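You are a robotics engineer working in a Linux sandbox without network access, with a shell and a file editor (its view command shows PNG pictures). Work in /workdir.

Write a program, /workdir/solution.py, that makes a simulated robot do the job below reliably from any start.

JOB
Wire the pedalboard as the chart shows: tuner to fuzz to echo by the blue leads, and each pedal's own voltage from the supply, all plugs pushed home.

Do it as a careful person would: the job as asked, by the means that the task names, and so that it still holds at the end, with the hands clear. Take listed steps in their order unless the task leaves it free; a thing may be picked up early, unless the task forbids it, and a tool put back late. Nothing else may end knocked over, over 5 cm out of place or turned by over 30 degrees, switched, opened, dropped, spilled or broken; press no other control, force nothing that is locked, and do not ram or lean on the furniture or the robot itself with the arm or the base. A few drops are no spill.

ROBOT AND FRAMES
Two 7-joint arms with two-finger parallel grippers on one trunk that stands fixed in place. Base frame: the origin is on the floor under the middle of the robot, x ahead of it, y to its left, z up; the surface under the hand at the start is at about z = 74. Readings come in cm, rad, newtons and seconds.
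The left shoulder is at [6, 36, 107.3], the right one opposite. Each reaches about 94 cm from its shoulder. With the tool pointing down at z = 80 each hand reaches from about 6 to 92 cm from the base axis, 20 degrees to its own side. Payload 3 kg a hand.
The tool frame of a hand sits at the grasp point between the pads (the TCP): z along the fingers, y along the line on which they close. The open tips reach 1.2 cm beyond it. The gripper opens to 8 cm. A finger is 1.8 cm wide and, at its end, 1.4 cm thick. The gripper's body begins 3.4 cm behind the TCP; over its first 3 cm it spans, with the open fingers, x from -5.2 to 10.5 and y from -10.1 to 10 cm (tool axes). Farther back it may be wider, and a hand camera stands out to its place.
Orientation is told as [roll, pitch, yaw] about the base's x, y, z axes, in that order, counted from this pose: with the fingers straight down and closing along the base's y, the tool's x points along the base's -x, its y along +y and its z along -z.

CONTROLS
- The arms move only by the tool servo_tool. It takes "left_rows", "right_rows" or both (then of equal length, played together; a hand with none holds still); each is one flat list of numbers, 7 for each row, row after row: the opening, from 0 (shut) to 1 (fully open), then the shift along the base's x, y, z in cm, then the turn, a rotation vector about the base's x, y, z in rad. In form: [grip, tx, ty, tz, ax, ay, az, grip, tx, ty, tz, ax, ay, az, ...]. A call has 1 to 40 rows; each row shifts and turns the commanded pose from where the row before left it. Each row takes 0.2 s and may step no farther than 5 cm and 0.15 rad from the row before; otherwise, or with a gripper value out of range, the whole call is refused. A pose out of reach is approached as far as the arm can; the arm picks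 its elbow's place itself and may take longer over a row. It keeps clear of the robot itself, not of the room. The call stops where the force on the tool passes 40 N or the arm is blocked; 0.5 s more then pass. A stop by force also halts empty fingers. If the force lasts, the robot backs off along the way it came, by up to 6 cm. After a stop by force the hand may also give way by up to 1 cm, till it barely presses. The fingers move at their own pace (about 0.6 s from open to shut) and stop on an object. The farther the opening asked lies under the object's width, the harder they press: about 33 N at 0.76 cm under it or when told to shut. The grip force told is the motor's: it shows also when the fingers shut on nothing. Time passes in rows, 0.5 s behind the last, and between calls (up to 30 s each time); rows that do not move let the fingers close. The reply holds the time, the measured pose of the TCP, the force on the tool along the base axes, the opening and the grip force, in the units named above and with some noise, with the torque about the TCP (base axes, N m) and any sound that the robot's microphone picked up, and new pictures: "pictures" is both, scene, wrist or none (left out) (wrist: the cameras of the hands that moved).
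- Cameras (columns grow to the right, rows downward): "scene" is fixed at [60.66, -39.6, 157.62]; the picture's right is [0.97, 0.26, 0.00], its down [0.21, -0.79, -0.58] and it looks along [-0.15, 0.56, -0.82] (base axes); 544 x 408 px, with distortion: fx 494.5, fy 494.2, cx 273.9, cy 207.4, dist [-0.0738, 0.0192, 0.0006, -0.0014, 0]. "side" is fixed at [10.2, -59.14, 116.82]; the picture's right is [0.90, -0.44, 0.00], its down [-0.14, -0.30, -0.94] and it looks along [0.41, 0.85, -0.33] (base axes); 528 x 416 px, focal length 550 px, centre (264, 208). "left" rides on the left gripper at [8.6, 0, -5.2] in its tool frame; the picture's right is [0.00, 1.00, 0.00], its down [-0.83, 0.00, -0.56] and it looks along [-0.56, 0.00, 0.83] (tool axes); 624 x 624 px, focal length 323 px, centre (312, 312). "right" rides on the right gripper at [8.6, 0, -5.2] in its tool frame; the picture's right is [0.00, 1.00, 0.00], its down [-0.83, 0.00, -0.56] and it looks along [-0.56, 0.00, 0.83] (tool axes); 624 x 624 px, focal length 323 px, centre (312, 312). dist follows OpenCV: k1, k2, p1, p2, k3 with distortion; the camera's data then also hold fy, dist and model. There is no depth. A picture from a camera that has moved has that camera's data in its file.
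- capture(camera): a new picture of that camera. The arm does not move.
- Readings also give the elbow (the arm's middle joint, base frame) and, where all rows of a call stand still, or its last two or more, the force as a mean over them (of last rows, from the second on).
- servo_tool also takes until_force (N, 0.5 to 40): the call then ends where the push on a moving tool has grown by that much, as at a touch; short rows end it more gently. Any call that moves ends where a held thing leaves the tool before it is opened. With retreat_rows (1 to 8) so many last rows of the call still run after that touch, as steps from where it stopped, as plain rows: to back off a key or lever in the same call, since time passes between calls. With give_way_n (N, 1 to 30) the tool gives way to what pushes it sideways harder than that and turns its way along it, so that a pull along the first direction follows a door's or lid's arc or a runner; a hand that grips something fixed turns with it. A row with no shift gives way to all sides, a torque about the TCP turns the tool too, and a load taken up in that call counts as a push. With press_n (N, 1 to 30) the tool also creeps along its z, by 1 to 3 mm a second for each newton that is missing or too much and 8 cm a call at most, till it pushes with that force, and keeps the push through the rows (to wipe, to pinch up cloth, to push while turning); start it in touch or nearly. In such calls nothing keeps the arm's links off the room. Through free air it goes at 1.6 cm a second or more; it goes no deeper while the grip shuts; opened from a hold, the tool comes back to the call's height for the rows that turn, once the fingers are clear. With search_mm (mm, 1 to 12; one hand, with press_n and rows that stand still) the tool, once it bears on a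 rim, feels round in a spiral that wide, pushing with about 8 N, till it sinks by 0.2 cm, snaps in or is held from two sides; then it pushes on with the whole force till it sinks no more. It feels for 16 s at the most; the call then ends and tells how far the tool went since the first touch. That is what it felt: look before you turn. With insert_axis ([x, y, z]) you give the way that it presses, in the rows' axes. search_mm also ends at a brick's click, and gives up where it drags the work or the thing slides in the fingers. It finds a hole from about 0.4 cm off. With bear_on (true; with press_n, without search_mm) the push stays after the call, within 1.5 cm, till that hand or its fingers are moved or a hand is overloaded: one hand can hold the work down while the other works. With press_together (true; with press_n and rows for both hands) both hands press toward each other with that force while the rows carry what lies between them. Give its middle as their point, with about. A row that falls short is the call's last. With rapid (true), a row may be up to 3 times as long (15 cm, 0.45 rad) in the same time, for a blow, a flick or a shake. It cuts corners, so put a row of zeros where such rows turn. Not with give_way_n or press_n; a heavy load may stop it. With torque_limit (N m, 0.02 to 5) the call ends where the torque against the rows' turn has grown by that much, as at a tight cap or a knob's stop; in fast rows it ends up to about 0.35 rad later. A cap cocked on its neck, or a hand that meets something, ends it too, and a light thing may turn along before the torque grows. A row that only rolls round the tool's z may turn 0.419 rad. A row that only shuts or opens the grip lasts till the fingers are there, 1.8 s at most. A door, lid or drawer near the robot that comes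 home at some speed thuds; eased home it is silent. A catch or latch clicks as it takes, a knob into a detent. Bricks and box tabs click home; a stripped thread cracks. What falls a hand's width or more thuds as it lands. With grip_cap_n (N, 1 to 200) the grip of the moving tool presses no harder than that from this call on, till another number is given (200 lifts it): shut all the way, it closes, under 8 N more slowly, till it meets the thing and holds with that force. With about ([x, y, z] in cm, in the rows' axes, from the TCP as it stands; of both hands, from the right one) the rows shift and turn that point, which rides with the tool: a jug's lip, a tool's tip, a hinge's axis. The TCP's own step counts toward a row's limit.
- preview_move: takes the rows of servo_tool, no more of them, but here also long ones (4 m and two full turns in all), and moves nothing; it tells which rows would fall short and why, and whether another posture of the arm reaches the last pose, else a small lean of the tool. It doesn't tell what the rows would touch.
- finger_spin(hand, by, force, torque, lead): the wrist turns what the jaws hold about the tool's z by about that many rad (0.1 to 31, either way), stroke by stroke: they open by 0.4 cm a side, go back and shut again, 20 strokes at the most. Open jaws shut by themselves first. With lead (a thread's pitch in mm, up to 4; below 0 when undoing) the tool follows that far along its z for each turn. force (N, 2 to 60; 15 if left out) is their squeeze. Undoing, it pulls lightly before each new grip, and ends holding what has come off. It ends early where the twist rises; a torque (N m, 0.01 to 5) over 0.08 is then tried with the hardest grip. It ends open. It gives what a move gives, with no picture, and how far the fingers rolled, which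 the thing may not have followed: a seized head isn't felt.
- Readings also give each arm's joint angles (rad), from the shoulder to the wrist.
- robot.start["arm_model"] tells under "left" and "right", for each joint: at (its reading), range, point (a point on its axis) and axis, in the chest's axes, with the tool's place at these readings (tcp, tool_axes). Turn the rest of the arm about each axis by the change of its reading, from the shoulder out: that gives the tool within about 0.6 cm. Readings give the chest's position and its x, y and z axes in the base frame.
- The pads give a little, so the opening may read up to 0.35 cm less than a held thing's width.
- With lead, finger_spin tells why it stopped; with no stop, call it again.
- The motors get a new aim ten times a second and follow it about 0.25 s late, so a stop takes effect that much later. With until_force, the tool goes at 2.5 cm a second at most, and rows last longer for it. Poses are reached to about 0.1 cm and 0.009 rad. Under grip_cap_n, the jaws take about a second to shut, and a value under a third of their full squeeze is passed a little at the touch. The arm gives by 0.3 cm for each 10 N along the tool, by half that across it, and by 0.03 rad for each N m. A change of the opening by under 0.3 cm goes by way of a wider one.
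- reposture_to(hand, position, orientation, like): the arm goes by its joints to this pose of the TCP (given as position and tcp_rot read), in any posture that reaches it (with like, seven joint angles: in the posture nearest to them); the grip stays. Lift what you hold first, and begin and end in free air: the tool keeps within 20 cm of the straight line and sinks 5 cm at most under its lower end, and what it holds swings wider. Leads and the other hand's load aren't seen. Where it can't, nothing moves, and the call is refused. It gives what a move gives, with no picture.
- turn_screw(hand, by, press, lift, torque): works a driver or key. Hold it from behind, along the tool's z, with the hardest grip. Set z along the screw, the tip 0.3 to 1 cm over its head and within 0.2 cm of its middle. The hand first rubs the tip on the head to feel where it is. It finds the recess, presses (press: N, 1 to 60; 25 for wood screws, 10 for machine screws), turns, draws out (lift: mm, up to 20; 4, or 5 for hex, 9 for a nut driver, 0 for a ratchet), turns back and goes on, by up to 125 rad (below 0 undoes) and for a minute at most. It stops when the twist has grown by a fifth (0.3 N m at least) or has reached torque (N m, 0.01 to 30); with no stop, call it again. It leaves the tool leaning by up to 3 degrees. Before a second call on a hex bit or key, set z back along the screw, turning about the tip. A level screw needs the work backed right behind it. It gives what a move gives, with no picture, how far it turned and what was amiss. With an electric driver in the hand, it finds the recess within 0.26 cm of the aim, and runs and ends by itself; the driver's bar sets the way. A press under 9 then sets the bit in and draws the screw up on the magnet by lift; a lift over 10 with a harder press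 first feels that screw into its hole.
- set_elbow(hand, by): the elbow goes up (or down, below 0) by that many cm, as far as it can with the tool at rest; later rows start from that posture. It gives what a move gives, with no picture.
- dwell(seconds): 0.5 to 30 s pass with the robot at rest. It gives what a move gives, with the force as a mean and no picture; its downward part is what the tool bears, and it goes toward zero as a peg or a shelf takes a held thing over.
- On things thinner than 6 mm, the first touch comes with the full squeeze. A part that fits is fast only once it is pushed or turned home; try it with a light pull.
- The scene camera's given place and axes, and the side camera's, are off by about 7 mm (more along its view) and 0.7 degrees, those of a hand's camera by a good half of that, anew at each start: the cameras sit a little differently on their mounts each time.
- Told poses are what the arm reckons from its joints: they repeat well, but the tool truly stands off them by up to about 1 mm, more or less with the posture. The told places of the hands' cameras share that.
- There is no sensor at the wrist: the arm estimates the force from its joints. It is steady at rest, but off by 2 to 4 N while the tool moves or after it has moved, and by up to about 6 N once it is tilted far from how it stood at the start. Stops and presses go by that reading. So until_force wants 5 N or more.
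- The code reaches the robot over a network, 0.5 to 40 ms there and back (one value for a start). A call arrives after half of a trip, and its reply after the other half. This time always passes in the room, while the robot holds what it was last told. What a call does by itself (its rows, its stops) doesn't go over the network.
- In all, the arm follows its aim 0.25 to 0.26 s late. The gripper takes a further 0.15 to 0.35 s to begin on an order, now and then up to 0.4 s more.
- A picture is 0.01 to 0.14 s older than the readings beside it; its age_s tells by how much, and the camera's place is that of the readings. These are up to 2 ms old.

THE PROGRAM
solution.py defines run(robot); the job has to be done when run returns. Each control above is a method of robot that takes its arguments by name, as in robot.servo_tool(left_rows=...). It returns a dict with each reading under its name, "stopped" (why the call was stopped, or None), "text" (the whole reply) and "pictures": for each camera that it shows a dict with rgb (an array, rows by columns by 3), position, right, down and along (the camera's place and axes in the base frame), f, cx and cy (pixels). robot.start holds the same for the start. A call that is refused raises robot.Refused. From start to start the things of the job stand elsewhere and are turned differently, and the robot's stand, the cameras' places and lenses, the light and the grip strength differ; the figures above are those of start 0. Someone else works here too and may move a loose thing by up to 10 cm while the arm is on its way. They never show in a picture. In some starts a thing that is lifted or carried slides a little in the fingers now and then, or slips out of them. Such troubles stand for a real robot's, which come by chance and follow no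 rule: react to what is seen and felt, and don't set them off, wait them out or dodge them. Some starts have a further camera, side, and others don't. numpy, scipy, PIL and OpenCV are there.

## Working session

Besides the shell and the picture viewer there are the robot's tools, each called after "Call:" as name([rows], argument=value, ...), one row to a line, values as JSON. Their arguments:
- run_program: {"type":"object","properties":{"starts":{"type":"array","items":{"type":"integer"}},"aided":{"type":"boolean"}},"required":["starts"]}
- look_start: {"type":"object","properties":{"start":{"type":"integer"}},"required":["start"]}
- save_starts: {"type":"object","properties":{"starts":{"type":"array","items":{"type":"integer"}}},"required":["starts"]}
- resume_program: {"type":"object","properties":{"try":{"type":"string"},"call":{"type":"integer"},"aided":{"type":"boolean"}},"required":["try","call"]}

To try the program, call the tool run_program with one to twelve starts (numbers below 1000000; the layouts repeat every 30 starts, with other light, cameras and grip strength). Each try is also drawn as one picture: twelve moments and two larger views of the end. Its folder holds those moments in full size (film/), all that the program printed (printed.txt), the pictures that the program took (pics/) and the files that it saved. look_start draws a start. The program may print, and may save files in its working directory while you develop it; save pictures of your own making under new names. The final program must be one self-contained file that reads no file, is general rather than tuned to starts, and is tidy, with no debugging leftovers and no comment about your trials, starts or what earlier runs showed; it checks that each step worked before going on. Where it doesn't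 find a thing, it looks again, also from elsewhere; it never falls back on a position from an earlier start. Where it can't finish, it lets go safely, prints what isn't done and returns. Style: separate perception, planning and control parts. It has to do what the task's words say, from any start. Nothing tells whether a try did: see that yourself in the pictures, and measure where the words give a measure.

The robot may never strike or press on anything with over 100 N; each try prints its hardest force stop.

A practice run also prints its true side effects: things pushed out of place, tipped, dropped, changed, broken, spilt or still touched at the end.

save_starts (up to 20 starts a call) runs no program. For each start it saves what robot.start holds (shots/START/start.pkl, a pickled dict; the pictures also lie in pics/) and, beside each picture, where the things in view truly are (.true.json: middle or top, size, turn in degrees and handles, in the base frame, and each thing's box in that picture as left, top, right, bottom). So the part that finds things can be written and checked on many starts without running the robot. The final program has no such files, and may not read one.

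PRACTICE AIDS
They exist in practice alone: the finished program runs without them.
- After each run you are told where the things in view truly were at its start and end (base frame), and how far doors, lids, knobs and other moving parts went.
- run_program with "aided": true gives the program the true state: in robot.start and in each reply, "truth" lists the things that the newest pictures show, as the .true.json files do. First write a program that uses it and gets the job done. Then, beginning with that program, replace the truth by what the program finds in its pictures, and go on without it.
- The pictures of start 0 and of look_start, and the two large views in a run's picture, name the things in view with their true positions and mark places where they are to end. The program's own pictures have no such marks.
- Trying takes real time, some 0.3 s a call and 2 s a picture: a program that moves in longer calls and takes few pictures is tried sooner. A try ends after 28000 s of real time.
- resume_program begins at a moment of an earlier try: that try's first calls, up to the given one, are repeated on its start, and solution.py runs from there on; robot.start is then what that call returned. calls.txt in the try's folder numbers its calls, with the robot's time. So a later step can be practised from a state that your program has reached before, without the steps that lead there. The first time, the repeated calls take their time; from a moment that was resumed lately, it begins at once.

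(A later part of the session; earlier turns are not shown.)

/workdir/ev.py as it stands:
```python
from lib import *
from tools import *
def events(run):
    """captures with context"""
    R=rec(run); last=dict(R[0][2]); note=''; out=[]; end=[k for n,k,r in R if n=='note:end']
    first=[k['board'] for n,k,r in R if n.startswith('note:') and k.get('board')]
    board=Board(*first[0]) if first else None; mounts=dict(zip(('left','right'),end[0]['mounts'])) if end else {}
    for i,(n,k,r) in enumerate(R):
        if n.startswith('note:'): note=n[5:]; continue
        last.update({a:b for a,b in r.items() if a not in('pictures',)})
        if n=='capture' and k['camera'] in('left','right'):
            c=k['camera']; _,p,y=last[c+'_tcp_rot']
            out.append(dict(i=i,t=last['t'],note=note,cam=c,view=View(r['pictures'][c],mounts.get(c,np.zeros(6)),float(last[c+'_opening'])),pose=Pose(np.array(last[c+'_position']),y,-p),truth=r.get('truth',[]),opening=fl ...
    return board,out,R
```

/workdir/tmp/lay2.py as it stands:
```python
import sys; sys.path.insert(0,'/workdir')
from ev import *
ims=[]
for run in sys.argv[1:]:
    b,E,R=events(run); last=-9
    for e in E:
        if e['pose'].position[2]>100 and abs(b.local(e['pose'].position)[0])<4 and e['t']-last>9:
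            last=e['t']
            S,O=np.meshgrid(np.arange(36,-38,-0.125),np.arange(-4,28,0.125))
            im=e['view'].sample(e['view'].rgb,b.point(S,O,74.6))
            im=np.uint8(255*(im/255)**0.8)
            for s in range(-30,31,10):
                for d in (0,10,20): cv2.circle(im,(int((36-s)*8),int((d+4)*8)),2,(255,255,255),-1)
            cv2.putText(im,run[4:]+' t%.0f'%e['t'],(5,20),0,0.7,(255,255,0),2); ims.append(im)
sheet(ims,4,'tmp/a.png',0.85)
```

```bash
cd /workdir && ls && wc -l src/*.py && python tmp/lay2.py 032_start20 032_start24 032_start29
```

```text
ba.py
ba2.py
build.py
coarse.py
data.py
dev.py
dev_survey.py
devkit.py
ev.py
explore_lib.py
firsts.py
kin_test.py
lib.py
pics
plot_layouts.py
rect.py
rect2.py
rp.py
runs
shots
show.py
solution.py
src
start0
t1.py
t10.py
t11.py
t12.py
t13.py
t2.py
t3.py
t4.py
t5.py
t6.py
t7.py
t8.py
t9.py
tmp
tools.py
tr.py
v.py
x_common.py
x_data.py
x_land.py
x_land16.py
x_landb.py
x_pow.py
x_same.py
x_swing.py
   143 src/a_facts.py
   163 src/b_board.py
   339 src/c_table.py
   117 src/d_outline.py
    89 src/e_kinematics.py
   216 src/f_grasp.py
   131 src/f_moves.py
   280 src/f_outlook.py
    96 src/g_arm.py
   516 src/h_job.py
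  2090 total
```

```bash
cd /workdir && cat src/f_outlook.py
```

```text
# ======================================================================================
# Planning: the order of the work
# ======================================================================================

LAY_COST, TRAP_COST, COVERED_COST, RETRY_COST, STUCK_COST = 1.8, 1.6, 6.0, 5.0, 12.0
SCATTER = np.array([[0.0, 0.0], [1.6, -1.0], [-1.6, -1.0], [0.0, 3.0]])      # of a plug that is let down: side and out


def first_socket(wire, bend):
    """The socket to fill first, so that the other plug comes to lie toward its own."""
    return wire[1] if bend > 0 else wire[0]


def wire_over(lead, scene, filled):
    """The uppermost of the finished wires that lie nearest a lead's plugs; `filled` tells the order."""
    side, out = scene.board.local(np.array([plug.middle for plug in lead.plugs]))
    left, right = min(scene.wires, key=lambda wire: outside_loop(wire, side, out).min())
    crossing = [wire for wire in scene.wires if wire[0].side > right.side and wire[1].side < left.side]
    return max(crossing, key=lambda wire: filled.index(wire[0]))


class Memory:
    """What has been tried, so that it is not tried the same way again."""

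    def __init__(self):
        self.mishaps = []         # the poses of grasps that came to nothing
        self.landings = []        # (socket, side) of landings after which the other plug could not be taken
        self.laid = []            # the sides at which leads were laid down, the latest last
        self.undone = Counter()   # the wires that had to be taken out again
        self.shuffles = 0         # how often a lead was only laid down elsewhere since the last finished wire
        self.drags = 0            # how often one was dragged since one was lifted

    def price(self, grasp):
        return grasp.cost + sum(0.7 + 1.3 * (abs(pose.yaw - grasp.pose.yaw) < 0.25) for pose in self.mishaps
                                if np.linalg.norm(pose.position - grasp.pose.position) < 1.5)

    def layer(self, lead, board):
        """The later a lead was laid down, the higher its layer; zero for one that lies as it was found."""
        side, _ = board.local(np.mean([plug.middle for plug in lead.plugs], 0))
        facing = np.mean([np.cos(plug.yaw - board.yaw) for plug in lead.plugs]) > 0.7
        near = [(abs(side - where) - 0.5 * k, k) for k, where in enumerate(self.laid, 1) if abs(side - where) < 6.5]
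        return min(near)[1] if near and facing else 0

    def failed_landings(self, socket):
        return [side for first, side in self.landings if first is socket]


class Handle:
    """A part by which to take a lead: the ways the hand fits over it, and how they fare as the table changes.

    Each cost is an array with a row for each place where the part may lie, and a column for each way.
    """

    def __init__(self, board, grasps, scatter, plug=None):
        self.board, self.plug, self.width = board, plug, grasps[0].width if grasps else 0.0
        grasps = [grasp.widened(0.3, 0.3) for grasp in grasps]
        self.cost = np.array([grasp.cost - 0.4 for grasp in grasps]) + 0 * scatter[:, :1]
        shifts = board.shift(*scatter.T)
        footprints = np.reshape([grasp.footprint(3) for grasp in grasps], (-1, 2, 18, 3))
        self.fingers, self.between = (footprints[:, part] + shifts[:, None, None] for part in (0, 1))
        self.front = plug.point([plug.kind.hold, plug.kind.tip]) + shifts[:, None] if plug else None
        self.by_wire, self.by_lead = cache(self.by_wire), cache(self.by_lead)

    def by_wire(self, wire):
        outside = outside_loop(wire, *self.board.local(self.fingers))
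        cost = cord_cost(np.maximum(outside.min(-1), -outside.max(-1)) - 0.2) + 1.0 * (outside.max(-1) < 0)
        if self.plug:
            outside = outside_loop(wire, *self.board.local(self.front))
            cost = cost + 2.0 * (np.maximum(outside.min(-1), -outside.max(-1)) < 1.2)[:, None]
        return cost

    def by_lead(self, lead, own):
        plugs = sum(plug_cost(plug.gap(self.fingers).min(-1)) for plug in lead.plugs if plug is not self.plug)
        if own:
            return plugs
        under = np.interp(lead.gap(self.fingers).min(-1), [0.1, 0.5], [1.0, 0.0])
        return (plugs + under * np.interp(self.width, [0.6, 1.05, 1.4], [3.0, 1.6, 0.8])
                + 0.7 * pinch_cost(lead.gap(self.between).min(-1)))

    def best(self, wired, lead, others, most):
        """The cost to expect, when these wires are in and these other leads lie about."""
        cost = (self.cost + sum(map(self.by_wire, wired)) + sum(self.by_lead(other, False) for other in others)
                + (self.by_lead(lead, True) if lead else 0.0))
        best = cost.min(-1, initial=np.inf)
        return np.where(best < FAIR_GRASP, best, np.minimum(4 * best - 3 * FAIR_GRASP, most)).mean()


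class Outlook:
    """Weighs the next moves by how hard they leave the rest of the job.

    A plug cannot be taken beside the raised cords of finished wires, and a lead should not be lifted
    from under a wire or another lead. So it may pay to lay a lead aside first.
    """

    def __init__(self, scene, sights, memory):
        """`sights` holds the scene that shows each loose lead."""
        self.scene, self.board, self.wired = scene, scene.board, scene.wires
        self.sights, self.leads, self.memory = sights, frozenset(sights), memory
        for name in ("free", "handle", "cord_handle", "take_cost", "resting", "landings", "trap_cost", "touches",
                     "cover_cost", "remainder"):
            setattr(self, name, cache(getattr(self, name)))
        self.slots = {}
        for kind in (PATCH, POWER):
            sides = [side for side in np.arange(40.0, -40.0, -0.5)
                     if self.free(side - kind.fall.spread, side + kind.fall.spread)]
            self.slots.update({laid_lead(self.board, kind, side): side for side in {*sides[::7], *sides[-1:]}})

    def free(self, right, left):
        """Whether the table has room for a lead to come down between these sides."""
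        places = self.board.point(np.linspace(right, left, 6), [[5.0], [9.0], [13.0], [17.0]], TABLE)
        return (self.scene.room.left - places[1:, :, 1]).min() > 1.5 and self.scene.room.to_tall(places).min() > 1.0

    # ---- How hard a lead is to take, to lift and to let down ----

    def handle(self, plug, doubt):
        grasps = stances(self.scene, plug.point(plug.kind.hold - 0.3), plug.yaw, plug.kind.radius)
        return Handle(self.board, list(grasps), doubt * SCATTER[:4 if doubt else 1], plug)

    def cord_handle(self, lead):
        grasps = [replace(grasp, cost=grasp.cost + cost) for place, direction, cost in cord_places(self.sights[lead], lead)
                  for grasp in stances(self.scene, place, direction, lead.kind.cord_radius, SLANTS[[0, 3, 4]])]
        return Handle(self.board, grasps, SCATTER[:1])

    def take_cost(self, lead, plug, wired, others):
        """The cost of taking a lead by this plug, or by its cord."""
        handle = self.handle(plug, 0.6 * (lead not in self.leads)) if plug else self.cord_handle(lead)
        return handle.best(wired, lead, others, STUCK_COST + 4.0 * len(wired))

    def trap_cost(self, lead, wire):
        outside = outside_loop(wire, *self.board.local(np.insert(lead.spine, 2, 0.0, axis=1)))
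        return np.interp(outside.min(), [-1.5, 1.0], [TRAP_COST, 0.0])

    def touches(self, lead, other):
        return other.gap(lead.spine).min() < (0.0 if {lead, other} <= self.leads else 1.0)

    def cover_cost(self, lead, other):
        """The cost of lifting a lead that touches another, and may bring it along."""
        if not self.touches(lead, other):
            return 0.0
        mine, its = (self.memory.layer(each, self.board) if each in self.leads else np.inf for each in (lead, other))
        if mine != its or mine == np.inf:
            return 0.5 if mine > its else COVERED_COST
        return COVERED_COST * (0.3 if lead.kind is other.kind else lies_under(self.sights[lead].ground, lead, other))

    def lift_cost(self, lead, wired, others):
        return (sum(self.trap_cost(lead, wire) for wire in wired) + sum(self.cover_cost(lead, other) for other in others)
                + 5.0 * max(0.8 - lead.plugs[0].quality, 0))

    def resting(self, socket, offset):
        """The other plug of a lead in this socket, where it should come to lie."""
        place = self.board.point(socket.side + offset, socket.kind.fall.plug_out, TABLE)
        return self.handle(Plug(socket.kind, place, self.board.yaw + SPLAY * offset), 1.0)

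    def landings(self, wire, bend, wired, others):
        """Where to let down the lead for this wire: (cost, side), the best first."""
        socket, options = first_socket(wire, bend), []
        for offset in np.arange(7.5, 18.1, 1.5):
            rest = socket.side + bend * offset
            side = rest - bend * socket.kind.fall.drift
            if self.free(*sorted([side, rest + bend * 2.5])):
                cost = (self.resting(socket, bend * offset).best(wired, None, others, RETRY_COST)
                        + 0.12 * abs(offset - 13.0) + 0.4 * len(set(CHART[:CHART.index(wire)]) - wired)
                        + sum(0.6 + 1.2 * (abs(side - old) < 2.5) for old in self.memory.failed_landings(socket))
                        + 2.0 * self.memory.undone[wire] * len(others))
                options.append((cost, side))
        return sorted(options)

    def remainder(self, wired, leads, lays):
        """The cost of the best way to wire these leads, laying at most so many of them aside."""
        totals = [3 * STUCK_COST * len(leads)]
        for lead in leads:
            others = leads - {lead}
            wires = [wire for wire in CHART if wire not in wired and wire[0].kind is lead.kind]
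            lift = self.lift_cost(lead, wired, others)
            takes = {plug: self.take_cost(lead, plug, wired, others) for plug in lead.plugs}
            for wire in wires:
                direct = [take + cost for plug, take in takes.items() if lead.bend(plug)
                          for cost, _ in self.landings(wire, lead.bend(plug), wired, others)[:1]]
                if lead in self.leads:
                    take = min(self.take_cost(lead, None, wired, others), *takes.values())
                    direct.append(take + LAY_COST + RETRY_COST)
                totals.append(lift + min(direct, default=2 * STUCK_COST) + self.remainder(wired | {wire}, others, lays))
            if wires and lays and lead in self.leads:
                totals += [lift + take + LAY_COST + self.remainder(wired, others | {laid}, lays - 1)
                           for laid in self.slots if laid.kind is lead.kind
                           and not any(self.touches(laid, other) for other in others)
                           and not any(self.trap_cost(laid, wire) for wire in wired)]
        return min(totals) if leads else 0.0

    # ---- The next moves, each as (cost, grasp, move) ----

    def carries(self, plug, grasps, cost, socket, landing):
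        end = landing.end(self.board, 0.0) if socket else landing.laid(self.board, 0.0)
        if self.scene.clearance(end, 3.0) > 0.8:
            for lean in (0.0, 0.5):
                carry = Carry(plug, socket, replace(landing, lean=lean))
                yield from ((cost + 0.6 * lean, grasp, carry) for grasp in grasps)

    def beginnings(self, plug, grasps, bend, others, cost):
        """Ways to begin a wire with this plug."""
        for wire in CHART:
            if bend and wire not in self.wired and wire[0].kind is plug.kind:
                later = self.remainder(self.wired | {wire}, others, 2)
                for landing_cost, side in self.landings(wire, bend, self.wired, others)[:4]:
                    yield from self.carries(plug, grasps, cost + landing_cost + later,
                                            first_socket(wire, bend), Landing.by_plug(plug.kind.fall, side, bend))

    def places(self, kind, others):
        """Where to lay down a lead of this kind: (cost, side)."""
        reluctance = 0.5 * max(self.memory.shuffles - 1, 0) ** 2
        return [(LAY_COST + reluctance + self.remainder(self.wired, others | {laid}, 1)
                 + sum((1.0 + (other.kind is kind)) * self.touches(laid, other) for other in others), side)
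                for laid, side in self.slots.items() if laid.kind is kind]

    def plug_lays(self, plug, grasps, bend, others, cost):
        """Ways to lay a lead down anew by this plug."""
        fall = replace(plug.kind.fall, bow=0.5 * plug.kind.fall.bow)
        for later, side in self.places(plug.kind, others):
            landing = Landing.by_plug(fall, side + bend * (BEND_RADIUS + 0.6 - fall.drift), bend)
            yield from self.carries(plug, grasps, cost + later + 0.3, None, landing)

    def cord_lays(self, lead, grasps, others, cost):
        """Ways to lay a lead down anew by its cord."""
        spread = lead.kind.fall.spread
        for (later, side), grasp in product(self.places(lead.kind, others), grasps):
            landing = Landing.by_cord(self.board, lead, grasp.pose, side)
            askew = abs(abs(landing.turn) - np.pi / 2) * (1.0 if lead.kind is PATCH else 0.7)
            if askew < 0.7 and landing.out > 21.0 and self.free(side - spread, side + spread + 1.5 + 3.0 * askew):
                yield from self.carries(None, [grasp], cost + later + 2.0 * askew ** 2, None, landing)

    def fair(self, grasps, leeway=0.0):
        return [grasp for grasp in grasps if self.memory.price(grasp) < FAIR_GRASP + leeway][:16]

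    def moves(self, lead, leeway=0.0):
        """All ways to go on by lifting this lead."""
        scene, others = self.sights[lead], self.leads - {lead}
        cost = self.lift_cost(lead, self.wired, others)
        for plug in lead.plugs:
            if grasps := self.fair(plug_grasps(scene, plug), leeway):
                yield from self.beginnings(plug, grasps, lead.bend(plug), others, cost)
                yield from self.plug_lays(plug, grasps, lead.bend(plug) or 1, others, cost)
        if grasps := self.fair(cord_grasps(scene, lead, anywhere=False), leeway):
            yield from self.cord_lays(lead, grasps, others, cost + 1.5 * (lead.turning == 0))

    def drags(self, lead, leeway):
        """Ways to drag a lead by its cord to where one of its plugs can be taken."""
        scene, others = self.sights[lead], self.leads - {lead}
        grasps = self.fair(cord_grasps(scene, lead, anywhere=True), leeway)
        for side, out in product((-9.0, -4.5, 0.0, 4.5, 9.0), (-4.0, 0.0, 4.0, 8.0, 12.0)):
            shift = self.board.shift(side, out)
            moved = lead.shifted(shift)
            plugs = np.array([plug.point([lead.kind.boot, lead.kind.tip]) for plug in moved.plugs])
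            if not shift.any() or min(scene.room.to_edge(plugs).min(), scene.room.to_tall(plugs).min()) < 3.0:
                continue
            takes = [self.take_cost(moved, plug, self.wired, others) for plug in moved.plugs]
            cost = (min(takes) + 0.05 * sum(takes) + self.lift_cost(moved, self.wired, others)
                    + 0.06 * np.hypot(side, out) + 8.0 * np.mean(scene.room.to_edge(moved.cord) < 0.0))
            for grasp in grasps if min(takes) < 2 * FAIR_GRASP else []:
                way = [grasp.pose.shifted(share * shift) for share in np.linspace(0.2, 1.0, 5)]
                if all(scene.clearance(pose, grasp.opening) > 0.3 and scene.room.to_edge(pose.position) > 2.0
                       and scene.cord_room(replace(grasp, pose=pose).footprint(3)[0]) > CORD_MARGIN for pose in way):
                    yield cost, grasp, Slide(shift + DRAG_HEIGHT * UP)

    def waits(self, lead):
        """Whether a lead that cannot be taken now should get free once the other loose leads are gone."""
        hemmed_in = any(other.gap(lead.spine).min() < 2.0 for other in self.leads - {lead})
        alone = min(self.take_cost(lead, plug, self.wired, frozenset()) for plug in (*lead.plugs, None))
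        return hemmed_in and alone < FAIR_GRASP - 0.5 or lead.plugs[0].quality < CLEAR_PLUG

    def trapped(self, lead):
        return any(self.trap_cost(lead, wire) for wire in self.wired)

    def withdrawals(self, wire, socket, again):
        """Ways to go on by drawing out the only plug of this wire, which is in `socket`; it may go in `again`."""
        plug, bend = seated_plug(self.board, socket), 1 if socket is wire[1] else -1
        grasps = [socket_grasp(plug, tilt) for tilt in (0.0, 0.2)]
        yield from self.plug_lays(plug, grasps, bend, self.leads, 0.0)
        if again:
            yield from (option for option in self.beginnings(plug, grasps, bend, self.leads, 0.0)
                        if option[2].socket is socket)
```

```bash
cd /workdir && cat src/h_job.py
```

```text
# ======================================================================================
# Control: the job
# ======================================================================================

Choice = namedtuple("Choice", "cost arm grasp move")


class Job:
    MOST_STEPS = 40
    SURVEYS = ((0.0, 12.0), (14.0, 14.0), (-14.0, 14.0))
    SETTLING = 4.0                # seconds till a hanging lead has caught up with the hand
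    PROUD = 0.27                  # a plug that stands out so much farther than its neighbours is not home

    def __init__(self, robot):
        self.robot, self.readings, self.sounds = robot, dict(robot.start), set()
        self.left, self.right = (Arm(robot, side, self.readings, self.sounds) for side in ("left", "right"))
        self.arm = self.left
        self.board = self.room = None
        self.board_doubted = False
        self.filled = []          # sockets with a plug in them, the latest last
        self.unsure = {}          # of these, the ones whose plug may not be home, and by how much
        self.strangers = []       # the loose plugs that are of the kind of the lead in work, but not its own
        self.memory = Memory()
        self.landing = None, 0.0  # the socket and the side of the latest landing
        self.undoing = None       # the wire that is being taken out again
        self.troubles = 0
        self.put_back = None      # where the lead in the hand may be laid down

    def run(self):
        for _ in range(self.MOST_STEPS):
            try:
                if self.next_step():
                    print("The pedalboard is wired.")
                    return
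            except (Trouble, self.robot.Refused) as trouble:
                print("Trouble:", trouble)
                self.troubles += 1
                self.let_go()
        undone = [f"{left.name} to {right.name}" for left, right in self.open_wires()]
        undone += [f"pushing home the plug in {socket.name}" for socket in self.unsure]
        print("Not done:", ", ".join(undone) or "the last check that all plugs are home")

    def next_step(self):
        """Do the next piece of the work; returns whether the job is done."""
        begun = [wire for wire in self.open_wires() if set(wire) & set(self.filled)]
        if self.room is None:
            self.find_board()
        elif "pop" in self.sounds:
            print("A plug was heard to come out.")
            self.sounds.clear()
            self.inspect()
        elif self.unsure:
            self.reseat(*self.unsure.popitem())
        elif begun:
            self.finish_wire(begun[0])
        elif self.open_wires():
            self.begin_wire()
        elif self.inspect():
            self.arm.park()
            return True
        return False

    def open_wires(self):
        return [wire for wire in CHART if not set(wire) <= set(self.filled)]

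    # ---- Looking ----

    def use(self, arm):
        if arm is not self.arm:
            self.arm.park()
            self.arm = arm
        if not arm.calibrated:
            self.calibrate()

    def overlook(self, side, out):
        self.arm.asked_opening = FULL_OPENING
        self.arm.travel(Pose(self.board.point(side, out, TABLE + 27.0), self.board.yaw, -0.15))
        return self.arm.look()

    def find_board(self):
        """Find the board, at first roughly and then by its sockets, and map the table around it."""
        self.right.park()
        self.board = search_board([View(picture) for picture in self.robot.start["pictures"].values()])
        for x, y in ((45, 20), (55, 5), (60, 28), (45, -10)):
            if self.board is None:
                self.left.travel(Pose(np.array([x, y, HANG_HEIGHT]), 0.0))
                scene = View(self.robot.capture(camera="scene")["pictures"]["scene"])
                self.board = search_board([self.left.look(), scene])
        if self.board is None:
            raise Trouble("the pedalboard is nowhere to be seen")
        views = [self.overlook(side, 12.0) for side in (12.0, 0.0, -12.0)]
        self.board = search_board(views) or self.board
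        self.calibrate()
        self.room = Room([view.with_mount(self.left.mount) for view in views], self.board)

    def calibrate(self):
        """Look at the sockets from several sides, to learn how the hand's camera sits."""
        arm, board, views = self.arm, self.board, []
        stands = [(-13, 13, 15, 0.45, 0.25), (-3, 13, 14, -0.4, 0.25), (0, 8, 12, 0, 0),
                  (3, 13, 14, 0.4, 0.25), (13, 13, 15, -0.45, 0.25)]
        if arm is self.right:
            stands = [(-24, 13, 15, 0.5, 0.25), (-18, 9, 13, 0.0, 0.1), (-12, 13, 14, -0.3, 0.25),
                      (-12, 12, 13, 0.5, 0.25), (-6, 12, 14, 0.1, 0.25)]
        for side, out, height, turn, tilt in stands:
            pose = Pose(board.point(side, out, TABLE + height), board.yaw + turn, tilt)
            if arm.reaches(pose):
                arm.travel(pose)
                views.append(arm.look())
        doubt = [1.0, 1.0, 0.05, 0.05] if arm is self.left else [0.1, 0.1, 0.05, 0.004]
        empty = [socket for socket in SOCKETS.values() if socket not in self.filled]
        board, mount, agreeing = fit_sockets(views, board, empty, arm.mount, doubt,
                                             [0.4, 0.4, 0.5, 0.008, 0.008, 0.008], 1.0)
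        if len(agreeing) < 4:
            raise Trouble(f"the {arm.side} camera does not find the sockets")
        arm.mount, arm.calibrated = mount, True
        if arm is self.left:
            self.board = board

    def check_board(self, view):
        """Find the board anew if this overview shows it elsewhere; returns an overview to go by."""
        rough = search_board([view])
        if rough and (np.linalg.norm(rough.origin - self.board.origin) > 2.0 or abs(rough.yaw - self.board.yaw) > 0.08):
            print("The board has moved.")
            self.board = rough
        elif not self.board_doubted:
            return view
        self.board_doubted = False
        self.calibrate()
        return self.overlook(*self.SURVEYS[0])

    def scene(self, view, around, margin, least=LIKELY_PLUG):
        ground = Ground(view, self.board, Grid.around(around.reshape(-1, 3), margin, 10))
        plugs = [plug for kind in (PATCH, POWER) for plug in find_plugs(ground, self.room, kind, least)]
        return Scene(self.board, self.room, ground, plugs, frozenset(self.filled))

    def surveys(self):
        """Scenes of the whole table, each from another stand."""
        self.use(self.left)
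        for side, out in self.SURVEYS:
            view = self.check_board(self.overlook(side + 3.0 * np.sin(2.0 * self.troubles), out))
            yield self.scene(view, self.board.point([-38, 38], [[0], [30]], 0), 1.0)

    def loose_leads(self, scene):
        return [lead for kind in {wire[0].kind for wire in CHART if wire not in scene.wires}
                for lead in find_loose_leads(scene.ground, scene.plugs_of(kind))]

    def watch(self, socket):
        """A view of the plug in this socket from above."""
        poses = [watch_pose(self.board, socket)]
        self.use(self.left if self.left.reaches(*poses) else self.right)
        self.arm.asked_opening = FULL_OPENING
        self.arm.travel(*poses)
        return self.arm.look()

    def inspect(self):
        """Look at every plug from close by; returns whether all are home."""
        sockets = sorted(self.filled, key=lambda socket: -socket.side)
        views = {socket: self.watch(socket) for socket in sockets}
        gaps = {socket: seat_gap([views[near] for near in sockets if abs(near.side - socket.side) < 6.0],
                                 self.board, socket) for socket in sockets}
        print("  seats", np.round([gaps[socket] for socket in sockets], 2))
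        for socket, gap in gaps.items():
            around = sorted(sockets, key=lambda other: abs(other.side - socket.side))[1:4]
            if gap - min(np.median([gaps[other] for other in around] or 0.0), 0.3) > self.PROUD:
                self.unsure[socket] = gap
        return not self.unsure

    # ---- Choosing what to do next ----

    def choose(self, options, arms=None):
        """Of (cost, grasp, move) options the cheapest that an arm can do, as a Choice; or None."""
        price = cache(self.memory.price)
        ranked = sorted((Choice(cost + price(grasp) + 0.8 * (arm is self.right), arm, grasp, move)
                         for cost, grasp, move in options if price(grasp) < FAIR_GRASP + LEEWAY
                         for arm in arms or (self.left, self.right)), key=lambda choice: choice.cost)
        failures = Counter()
        for choice in ranked:
            _, arm, grasp, move = choice
            if failures[arm, grasp] < 6 and failures[arm, move] < 6:
                poses = move.poses(self.board, grasp.pose)
                if not arm.reaches(*poses[:2]):
                    failures[arm, grasp] += 6
                elif arm.reaches(*poses):
                    return choice
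                elif not any(arm.kinematics.too_far(pose) for pose in poses):
                    failures.update([(arm, grasp), (arm, move)])
        return None

    def sight_leads(self):
        """Each loose lead, with the survey that shows it best."""
        kinds, found = Counter(wire[0].kind for wire in self.open_wires()), {}
        for scene in self.surveys():
            found.update({lead: scene for lead in self.loose_leads(scene)})
            leads = clearest_leads(found, kinds)
            if sum(len(lead.plugs) == 2 and lead.clearness > CLEAR_LEAD for lead in leads) == kinds.total():
                break
        if not leads:
            raise Trouble("no loose lead is to be seen")
        return {lead: replace(found[lead], lead=lead, others=frozenset(leads) - {lead}) for lead in leads}

    def decide(self, leads):
        """The lead to go on with and how, or None for how if a wire has to make way for it.

        A lead that cannot be taken well is dealt with first, as every further wire makes that harder.
        """
        outlook = Outlook(next(iter(leads.values())), leads, self.memory)
        choices = {lead: choice for lead in leads if (choice := self.choose(outlook.moves(lead)))}
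        stuck = [lead for lead in leads if lead not in choices and not (choices and outlook.waits(lead))]
        for lead in stuck:
            drag = self.memory.drags < 3 and self.choose(outlook.drags(lead, 0.0 if choices else LEEWAY))
            if choice := drag or self.choose(outlook.moves(lead, LEEWAY)):
                return lead, choice
        for lead in stuck:
            if outlook.wired and self.memory.undone.total() < 4 and (outlook.trapped(lead) or not choices):
                return lead, None
        if not choices:
            self.memory.drags = 0
            raise Trouble("no loose lead can be taken")
        return min(choices.items(), key=lambda pair: pair[1].cost)

    def begin_wire(self):
        sights = self.sight_leads()
        lead, choice = self.decide(sights)
        scene = sights[lead]
        if choice is None:
            return self.unwire(wire_over(lead, scene, self.filled))
        if isinstance(choice.move, Slide):
            return self.drag(lead, choice)
        self.strangers = [plug for other in scene.others if len(other.plugs) == 2
                          for plug in other.plugs if plug.kind is lead.kind]
        return self.carry(scene, choice) if choice.move.plug else self.carry_by_cord(lead, choice)

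    def finish_wire(self, wire):
        done, socket = sorted(wire, key=lambda socket: socket not in self.filled)
        last = sum(other[0].kind is socket.kind for other in self.open_wires()) == 1
        for scene in self.surveys():
            if wire is self.undoing:
                break
            lead = find_other_end(scene.ground, scene.plugs_of(socket.kind), seated_plug(self.board, done),
                                  None if last else self.strangers)
            if lead:
                move = Carry(lead.plugs[0], socket)
                if choice := self.choose((0.0, grasp, move) for grasp in plug_grasps(scene, move.plug)):
                    return self.carry(scene, choice)
                break
        self.memory.landings.append(self.landing)
        leads = {other: scene for other in self.loose_leads(scene) if len(other.plugs) == 2}
        again = wire is not self.undoing and len(self.memory.failed_landings(done)) < 2
        outlook = Outlook(replace(scene, filled=scene.filled - {done}), leads, self.memory)
        choice = self.choose(outlook.withdrawals(wire, done, again))
        if choice is None:
            raise Trouble(f"the other plug of the lead in {done.name} cannot be taken")
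        return self.lay_again(done, choice)

    # ---- Handling ----

    def carry(self, scene, choice):
        """Look at a plug from close by, take it, and put it into its socket or lay it down elsewhere."""
        _, arm, grasp, move = choice
        goal = move.socket.name if move.socket else "a better place"
        print(f"Taking a {move.plug.kind.name} plug to {goal} with the {arm.side} hand.")
        poses = move.poses(self.board, grasp.pose)
        overhead = (poses[0].shifted(ahead * heading(grasp.pose.yaw)) for ahead in (5.0, 2.5, 0.0))
        overhead = next((pose for pose in overhead
                         if scene.clearance(pose, grasp.opening) > 0 and arm.reaches(pose, *poses)), poses[0])
        self.memory.mishaps.append(grasp.pose)
        self.approach(arm, grasp, (overhead, *poses))

        scene = replace(self.scene(arm.look(), move.plug.middle, 9.0, least=0.5), lead=scene.lead, others=scene.others)
        plug = next((plug for plug in scene.plugs if plug.same_as(move.plug)), None)
        move = replace(move, plug=plug)
        choice = plug and self.choose(((0.7 * abs(other.pose.yaw - grasp.pose.yaw), other, move)
                                       for other in plug_grasps(scene, plug)), [arm])
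        if not choice:
            raise Trouble("there is no room for the fingers" if plug else "the plug is not where it was seen")
        self.memory.mishaps[-1] = choice.grasp.pose
        arm.prepare(*move.poses(self.board, choice.grasp.pose))
        self.deliver(move, Hold.of(plug, self.take(choice.grasp)))
        self.memory.mishaps.pop()

    def carry_by_cord(self, lead, choice):
        _, arm, grasp, move = choice
        print(f"Taking a {lead.kind.name} cord to a better place with the {arm.side} hand.")
        self.memory.mishaps.append(grasp.pose)
        self.approach(arm, grasp, move.poses(self.board, grasp.pose))
        self.take(grasp)
        self.deliver(move, None)
        self.memory.mishaps.pop()

    def drag(self, lead, choice):
        _, arm, grasp, move = choice
        print(f"Dragging a {lead.kind.name} lead into the open with the {arm.side} hand.")
        self.memory.drags += 1
        self.memory.mishaps.append(grasp.pose)
        self.approach(arm, grasp, move.poses(self.board, grasp.pose))
        start, self.put_back = self.take(grasp), None
        if arm.try_move(start.shifted(0.2 * move.shift + 0.8 * DRAG_HEIGHT * UP), start.shifted(move.shift),
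                        speed=2.5, until_force=8.0):
            self.board_doubted = True
            raise Trouble("the lead is caught or has slipped out")
        self.open_and_rise()
        self.memory.mishaps.pop()

    def take_plugged(self, plug, shift):
        """Take a plug that sticks in a socket, with a hand that can then shift it; returns the hand's pose."""
        slide = Slide(shift)
        choice = self.choose((0.0, socket_grasp(plug, tilt), slide) for tilt in (0.0, 0.2))
        if choice is None:
            raise Trouble("a plug in its socket is out of reach")
        self.approach(choice.arm, choice.grasp, slide.poses(self.board, choice.grasp.pose))
        return self.take(choice.grasp)

    def unwire(self, wire):
        """Draw out one plug of a finished wire; the lead is then laid aside by the other."""
        socket = max(wire, key=self.filled.index)
        print(f"Unplugging {socket.name} to make way for another lead.")
        self.memory.undone[wire] += 1
        self.take_plugged(seated_plug(self.board, socket), -6.0 * heading(self.board.yaw))
        self.draw_out(socket)
        self.undoing, self.put_back = wire, None
        self.open_and_rise()

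    def lay_again(self, socket, choice):
        """Pull a lead's only plug out again and let the lead down anew."""
        _, arm, grasp, move = choice
        print(f"Laying the lead in {socket.name} again with the {arm.side} hand.")
        self.approach(arm, grasp, move.poses(self.board, grasp.pose))
        hold = Hold.of(move.plug, self.take(grasp))
        self.draw_out(socket)
        self.undoing = None
        self.deliver(move, hold)

    def reseat(self, socket, gap):
        """Push home a plug that stands out of its socket by about `gap`; if it does not snap, put it in anew."""
        gap = seat_gap([self.watch(socket)], self.board, socket, gap)
        if gap == np.inf:
            self.filled.remove(socket)
            raise Trouble(f"the plug has come out of {socket.name}")
        print(f"Pushing the plug in {socket.name} home.")
        plug, shift = seated_plug(self.board, socket), gap * heading(self.board.yaw)
        plug = replace(plug, middle=plug.middle - shift)
        pose = self.take_plugged(plug, shift)
        if self.push(pose.shifted(shift), plug.kind, search=False):
            return self.release(socket)
        self.draw_out(socket)
        return self.plug_in(socket, Hold.of(plug, pose))

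    def approach(self, arm, grasp, poses):
        self.use(arm)
        arm.asked_opening = grasp.opening
        arm.prepare(*poses)
        arm.move(poses[0])

    def take(self, grasp):
        """Go down on a thing and shut the fingers; returns the pose in which they hold it."""
        arm, height = self.arm, grasp.pose.position[2]
        arm.asked_opening = grasp.opening
        arm.move(grasp.pose.at_height(FREE_HEIGHT), grasp.pose.at_height(max(TABLE + 6.0, height + 2.5)))
        if arm.try_move(grasp.pose, speed=2.5, eased=True, until_force=8.0):
            if arm.pose.position[2] > height + max(grasp.width / 2 - 0.1, 0.35):
                raise Trouble("something is in the way of the fingers")
            arm.try_move(arm.pose.shifted(0.08 * UP))
        arm.set_opening(0.0)
        opening = arm.opening
        if not grasp.width - 0.3 < opening < grasp.width + 0.12:
            arm.set_opening(grasp.opening)
            raise Trouble(f"the fingers shut to {opening:.2f} cm, not to {grasp.width:.2f} cm")
        pose = arm.pose
        self.put_back = pose if height < PEDAL_BOTTOM else None
        if grasp.retreat:
            arm.try_move(pose.shifted(0.2 * UP - grasp.retreat * heading(pose.yaw)), speed=2.5, until_force=8.0)
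        return pose

    def draw_out(self, socket):
        arm = self.arm
        if arm.try_move(arm.pose.shifted(-(socket.kind.tip + 1.0) * heading(arm.pose.yaw)), speed=2.5, until_force=30.0):
            self.unsure[socket] = 0.5
            raise Trouble(f"the plug does not come out of {socket.name}")
        self.filled.remove(socket)
        self.sounds.clear()
        self.put_back = Landing(socket.side).laid(self.board, arm.pose.tilt)

    def deliver(self, move, hold):
        """Carry the held plug where it is to go. Near plugged leads, feel for a snag while lifting."""
        arm, start = self.arm, self.arm.pose
        up, down = move.route(self.board, start)
        if len(self.open_wires()) == len(CHART):
            arm.move(*up, speed=12.0, within=4.0)
        elif arm.try_move(*up, speed=2.5, until_force=8.0):
            raise Trouble("the lead is caught or has slipped out")
        if move.landing is None:
            arm.move(*down, speed=12.0)
        else:
            self.put_back = move.landing.laid(self.board, start.tilt)
            self.landing = move.socket, move.landing.side
            arm.move(down[0], speed=14.0, turn_rate=0.6, eased=True, within=4.0)
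            self.robot.dwell(seconds=self.SETTLING)
            arm.move(*down[1:], speed=10.0)
        self.memory.drags = 0
        if move.socket is None:
            self.memory.shuffles += 1
            self.put_down()
        else:
            self.plug_in(move.socket, hold)
            self.memory.shuffles *= move.landing is not None

    def sight(self, socket, hold):
        """Look over the held plug at its socket; returns how the plug is held and where the board truly is."""
        arm = self.arm
        for lower in (0.0, 0.9):
            arm.move(ready_pose(self.board, socket, hold.tilt).shifted(-lower * UP), speed=10.0)
            view = View(arm.look().picture, arm.mount)
            hold, match = measure_hold(view, arm.pose, hold)
            print("  hold", np.round([*hold.middle, hold.tilt, match], 2)) if match < 0.3 or lower else 0
            if match < 0.25 or not -0.25 < hold.tilt < 0.5:
                raise Trouble("the plug does not sit well in the fingers")
            tip = arm.pose.position + arm.pose.axes @ hold.middle + socket.kind.tip * heading(self.board.yaw)
            hidden = view.cast(tip, self.board.origin[2] - 0.9)
            board, _, agreeing = fit_sockets([view], self.board, [socket], arm.mount,
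                                             [0.2, 0.2, 0.2, 0.001], [0] * 6, 0.7)
            if agreeing and (lower or self.board.local(hidden)[1] > 1.0):
                return hold, board
        self.board_doubted = True
        raise Trouble(f"{socket.name} is not where it was")

    def plug_in(self, socket, hold):
        """Put the held plug into a socket. Only its snap tells that it is home."""
        arm, kind = self.arm, socket.kind
        for attempt in range(3):
            hold, board = self.sight(socket, hold)
            above, lined_up, home = way_in(board, socket, hold)
            short = -finger_room(board, home)
            if short > 0.4 * (kind.tip - kind.seated):
                raise Trouble("the plug has slid too far back in the fingers")
            arm.move(above, lined_up, speed=8.0)
            snapped = self.push(home, kind, search=attempt > 0)
            gap = (home.position - arm.pose.position) @ heading(board.yaw)
            print("  push", snapped, round(gap, 2), round(short, 2))
            if snapped:
                return self.release(socket)
            if short > -0.2 and abs(gap - short) < 0.4:
                self.unsure[socket] = gap
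                return self.release(socket)
            arm.move(lined_up, above, speed=5.0)
        raise Trouble(f"the plug does not go into {socket.name}")

    def push(self, home, kind, search):
        """Push the lined-up plug in, as far as the fingers allow; returns whether it snapped home.

        A plug that has gone in askew is set straight by a little lowering or raising of the hand.
        """
        arm, ahead = self.arm, heading(home.yaw)
        deepest = home.shifted(min(1.3, finger_room(self.board, home) + 0.5) * ahead)
        self.sounds.discard("snap")
        if search:
            arm.send([[0.0] * 6] * 5, press_n=kind.push - 2, search_mm=4, insert_axis=ahead.tolist())
        else:
            arm.try_move(deepest, speed=1.5, until_force=kind.push)
        start = arm.pose
        for rise in (-0.3, 0.3):
            if "snap" not in self.sounds:
                eased = start.shifted(rise * UP - 0.25 * ahead)
                further = max((deepest.position - eased.position) @ ahead, 0.3)
                arm.try_move(eased, eased.shifted(further * ahead), speed=1.5, until_force=kind.push)
                print("  rock", rise, "snap" in self.sounds)
        return "snap" in self.sounds

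    def release(self, socket):
        if socket not in self.filled:
            self.filled.append(socket)
        self.put_back = None
        self.open_and_rise()

    def put_down(self):
        arm, place = self.arm, self.put_back
        self.put_back = None
        self.memory.laid.append(self.board.local(place.position)[0])
        arm.try_move(place.at_height(np.clip(arm.pose.position[2], TABLE + 7.0, FREE_HEIGHT)),
                     place.at_height(TABLE + 5.0), speed=10.0)
        if arm.try_move(place.shifted(0.15 * UP), speed=2.5, eased=True, until_force=7.0):
            arm.try_move(arm.pose.shifted(0.4 * UP))
        self.open_and_rise()

    def open_and_rise(self):
        """Let go and rise. If a plugged cord hangs on a finger, go down again and turn out of it."""
        arm = self.arm
        if arm.asked_opening == 0.0:
            arm.set_opening(arm.opening + 0.9)
        low = arm.pose.at_height(FREE_HEIGHT)
        if arm.pose.position[2] < FREE_HEIGHT - 0.5:
            arm.move(low, speed=10.0)
        high = low.at_height(SHED_HEIGHT)
        if not self.filled or arm.pose.position[2] > SHED_HEIGHT - 0.5 or not arm.reaches(high):
            return
        arm.asked_opening = FULL_OPENING
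        arm.prepare(high)
        for turn in (0.8, -0.8, 1.4, -1.4):
            if not arm.try_move(arm.pose.at_height(SHED_HEIGHT), speed=2.5, until_force=7.0):
                return
            print("A cord hangs on a finger.")
            self.board_doubted = True
            arm.try_move(low, replace(low, yaw=low.yaw + turn).shifted(3.0 * heading(self.board.yaw)), speed=8.0)
        raise Trouble("a cord does not come off the fingers")

    def let_go(self):
        """Lay down what the hand holds, and rise."""
        try:
            if self.put_back and self.arm.asked_opening == 0.0 and self.arm.opening > 0.2:
                self.put_down()
            self.open_and_rise()
        except (Trouble, self.robot.Refused) as trouble:
            print("Trouble while letting go:", trouble)


def run(robot):
    Job(robot).run()
```

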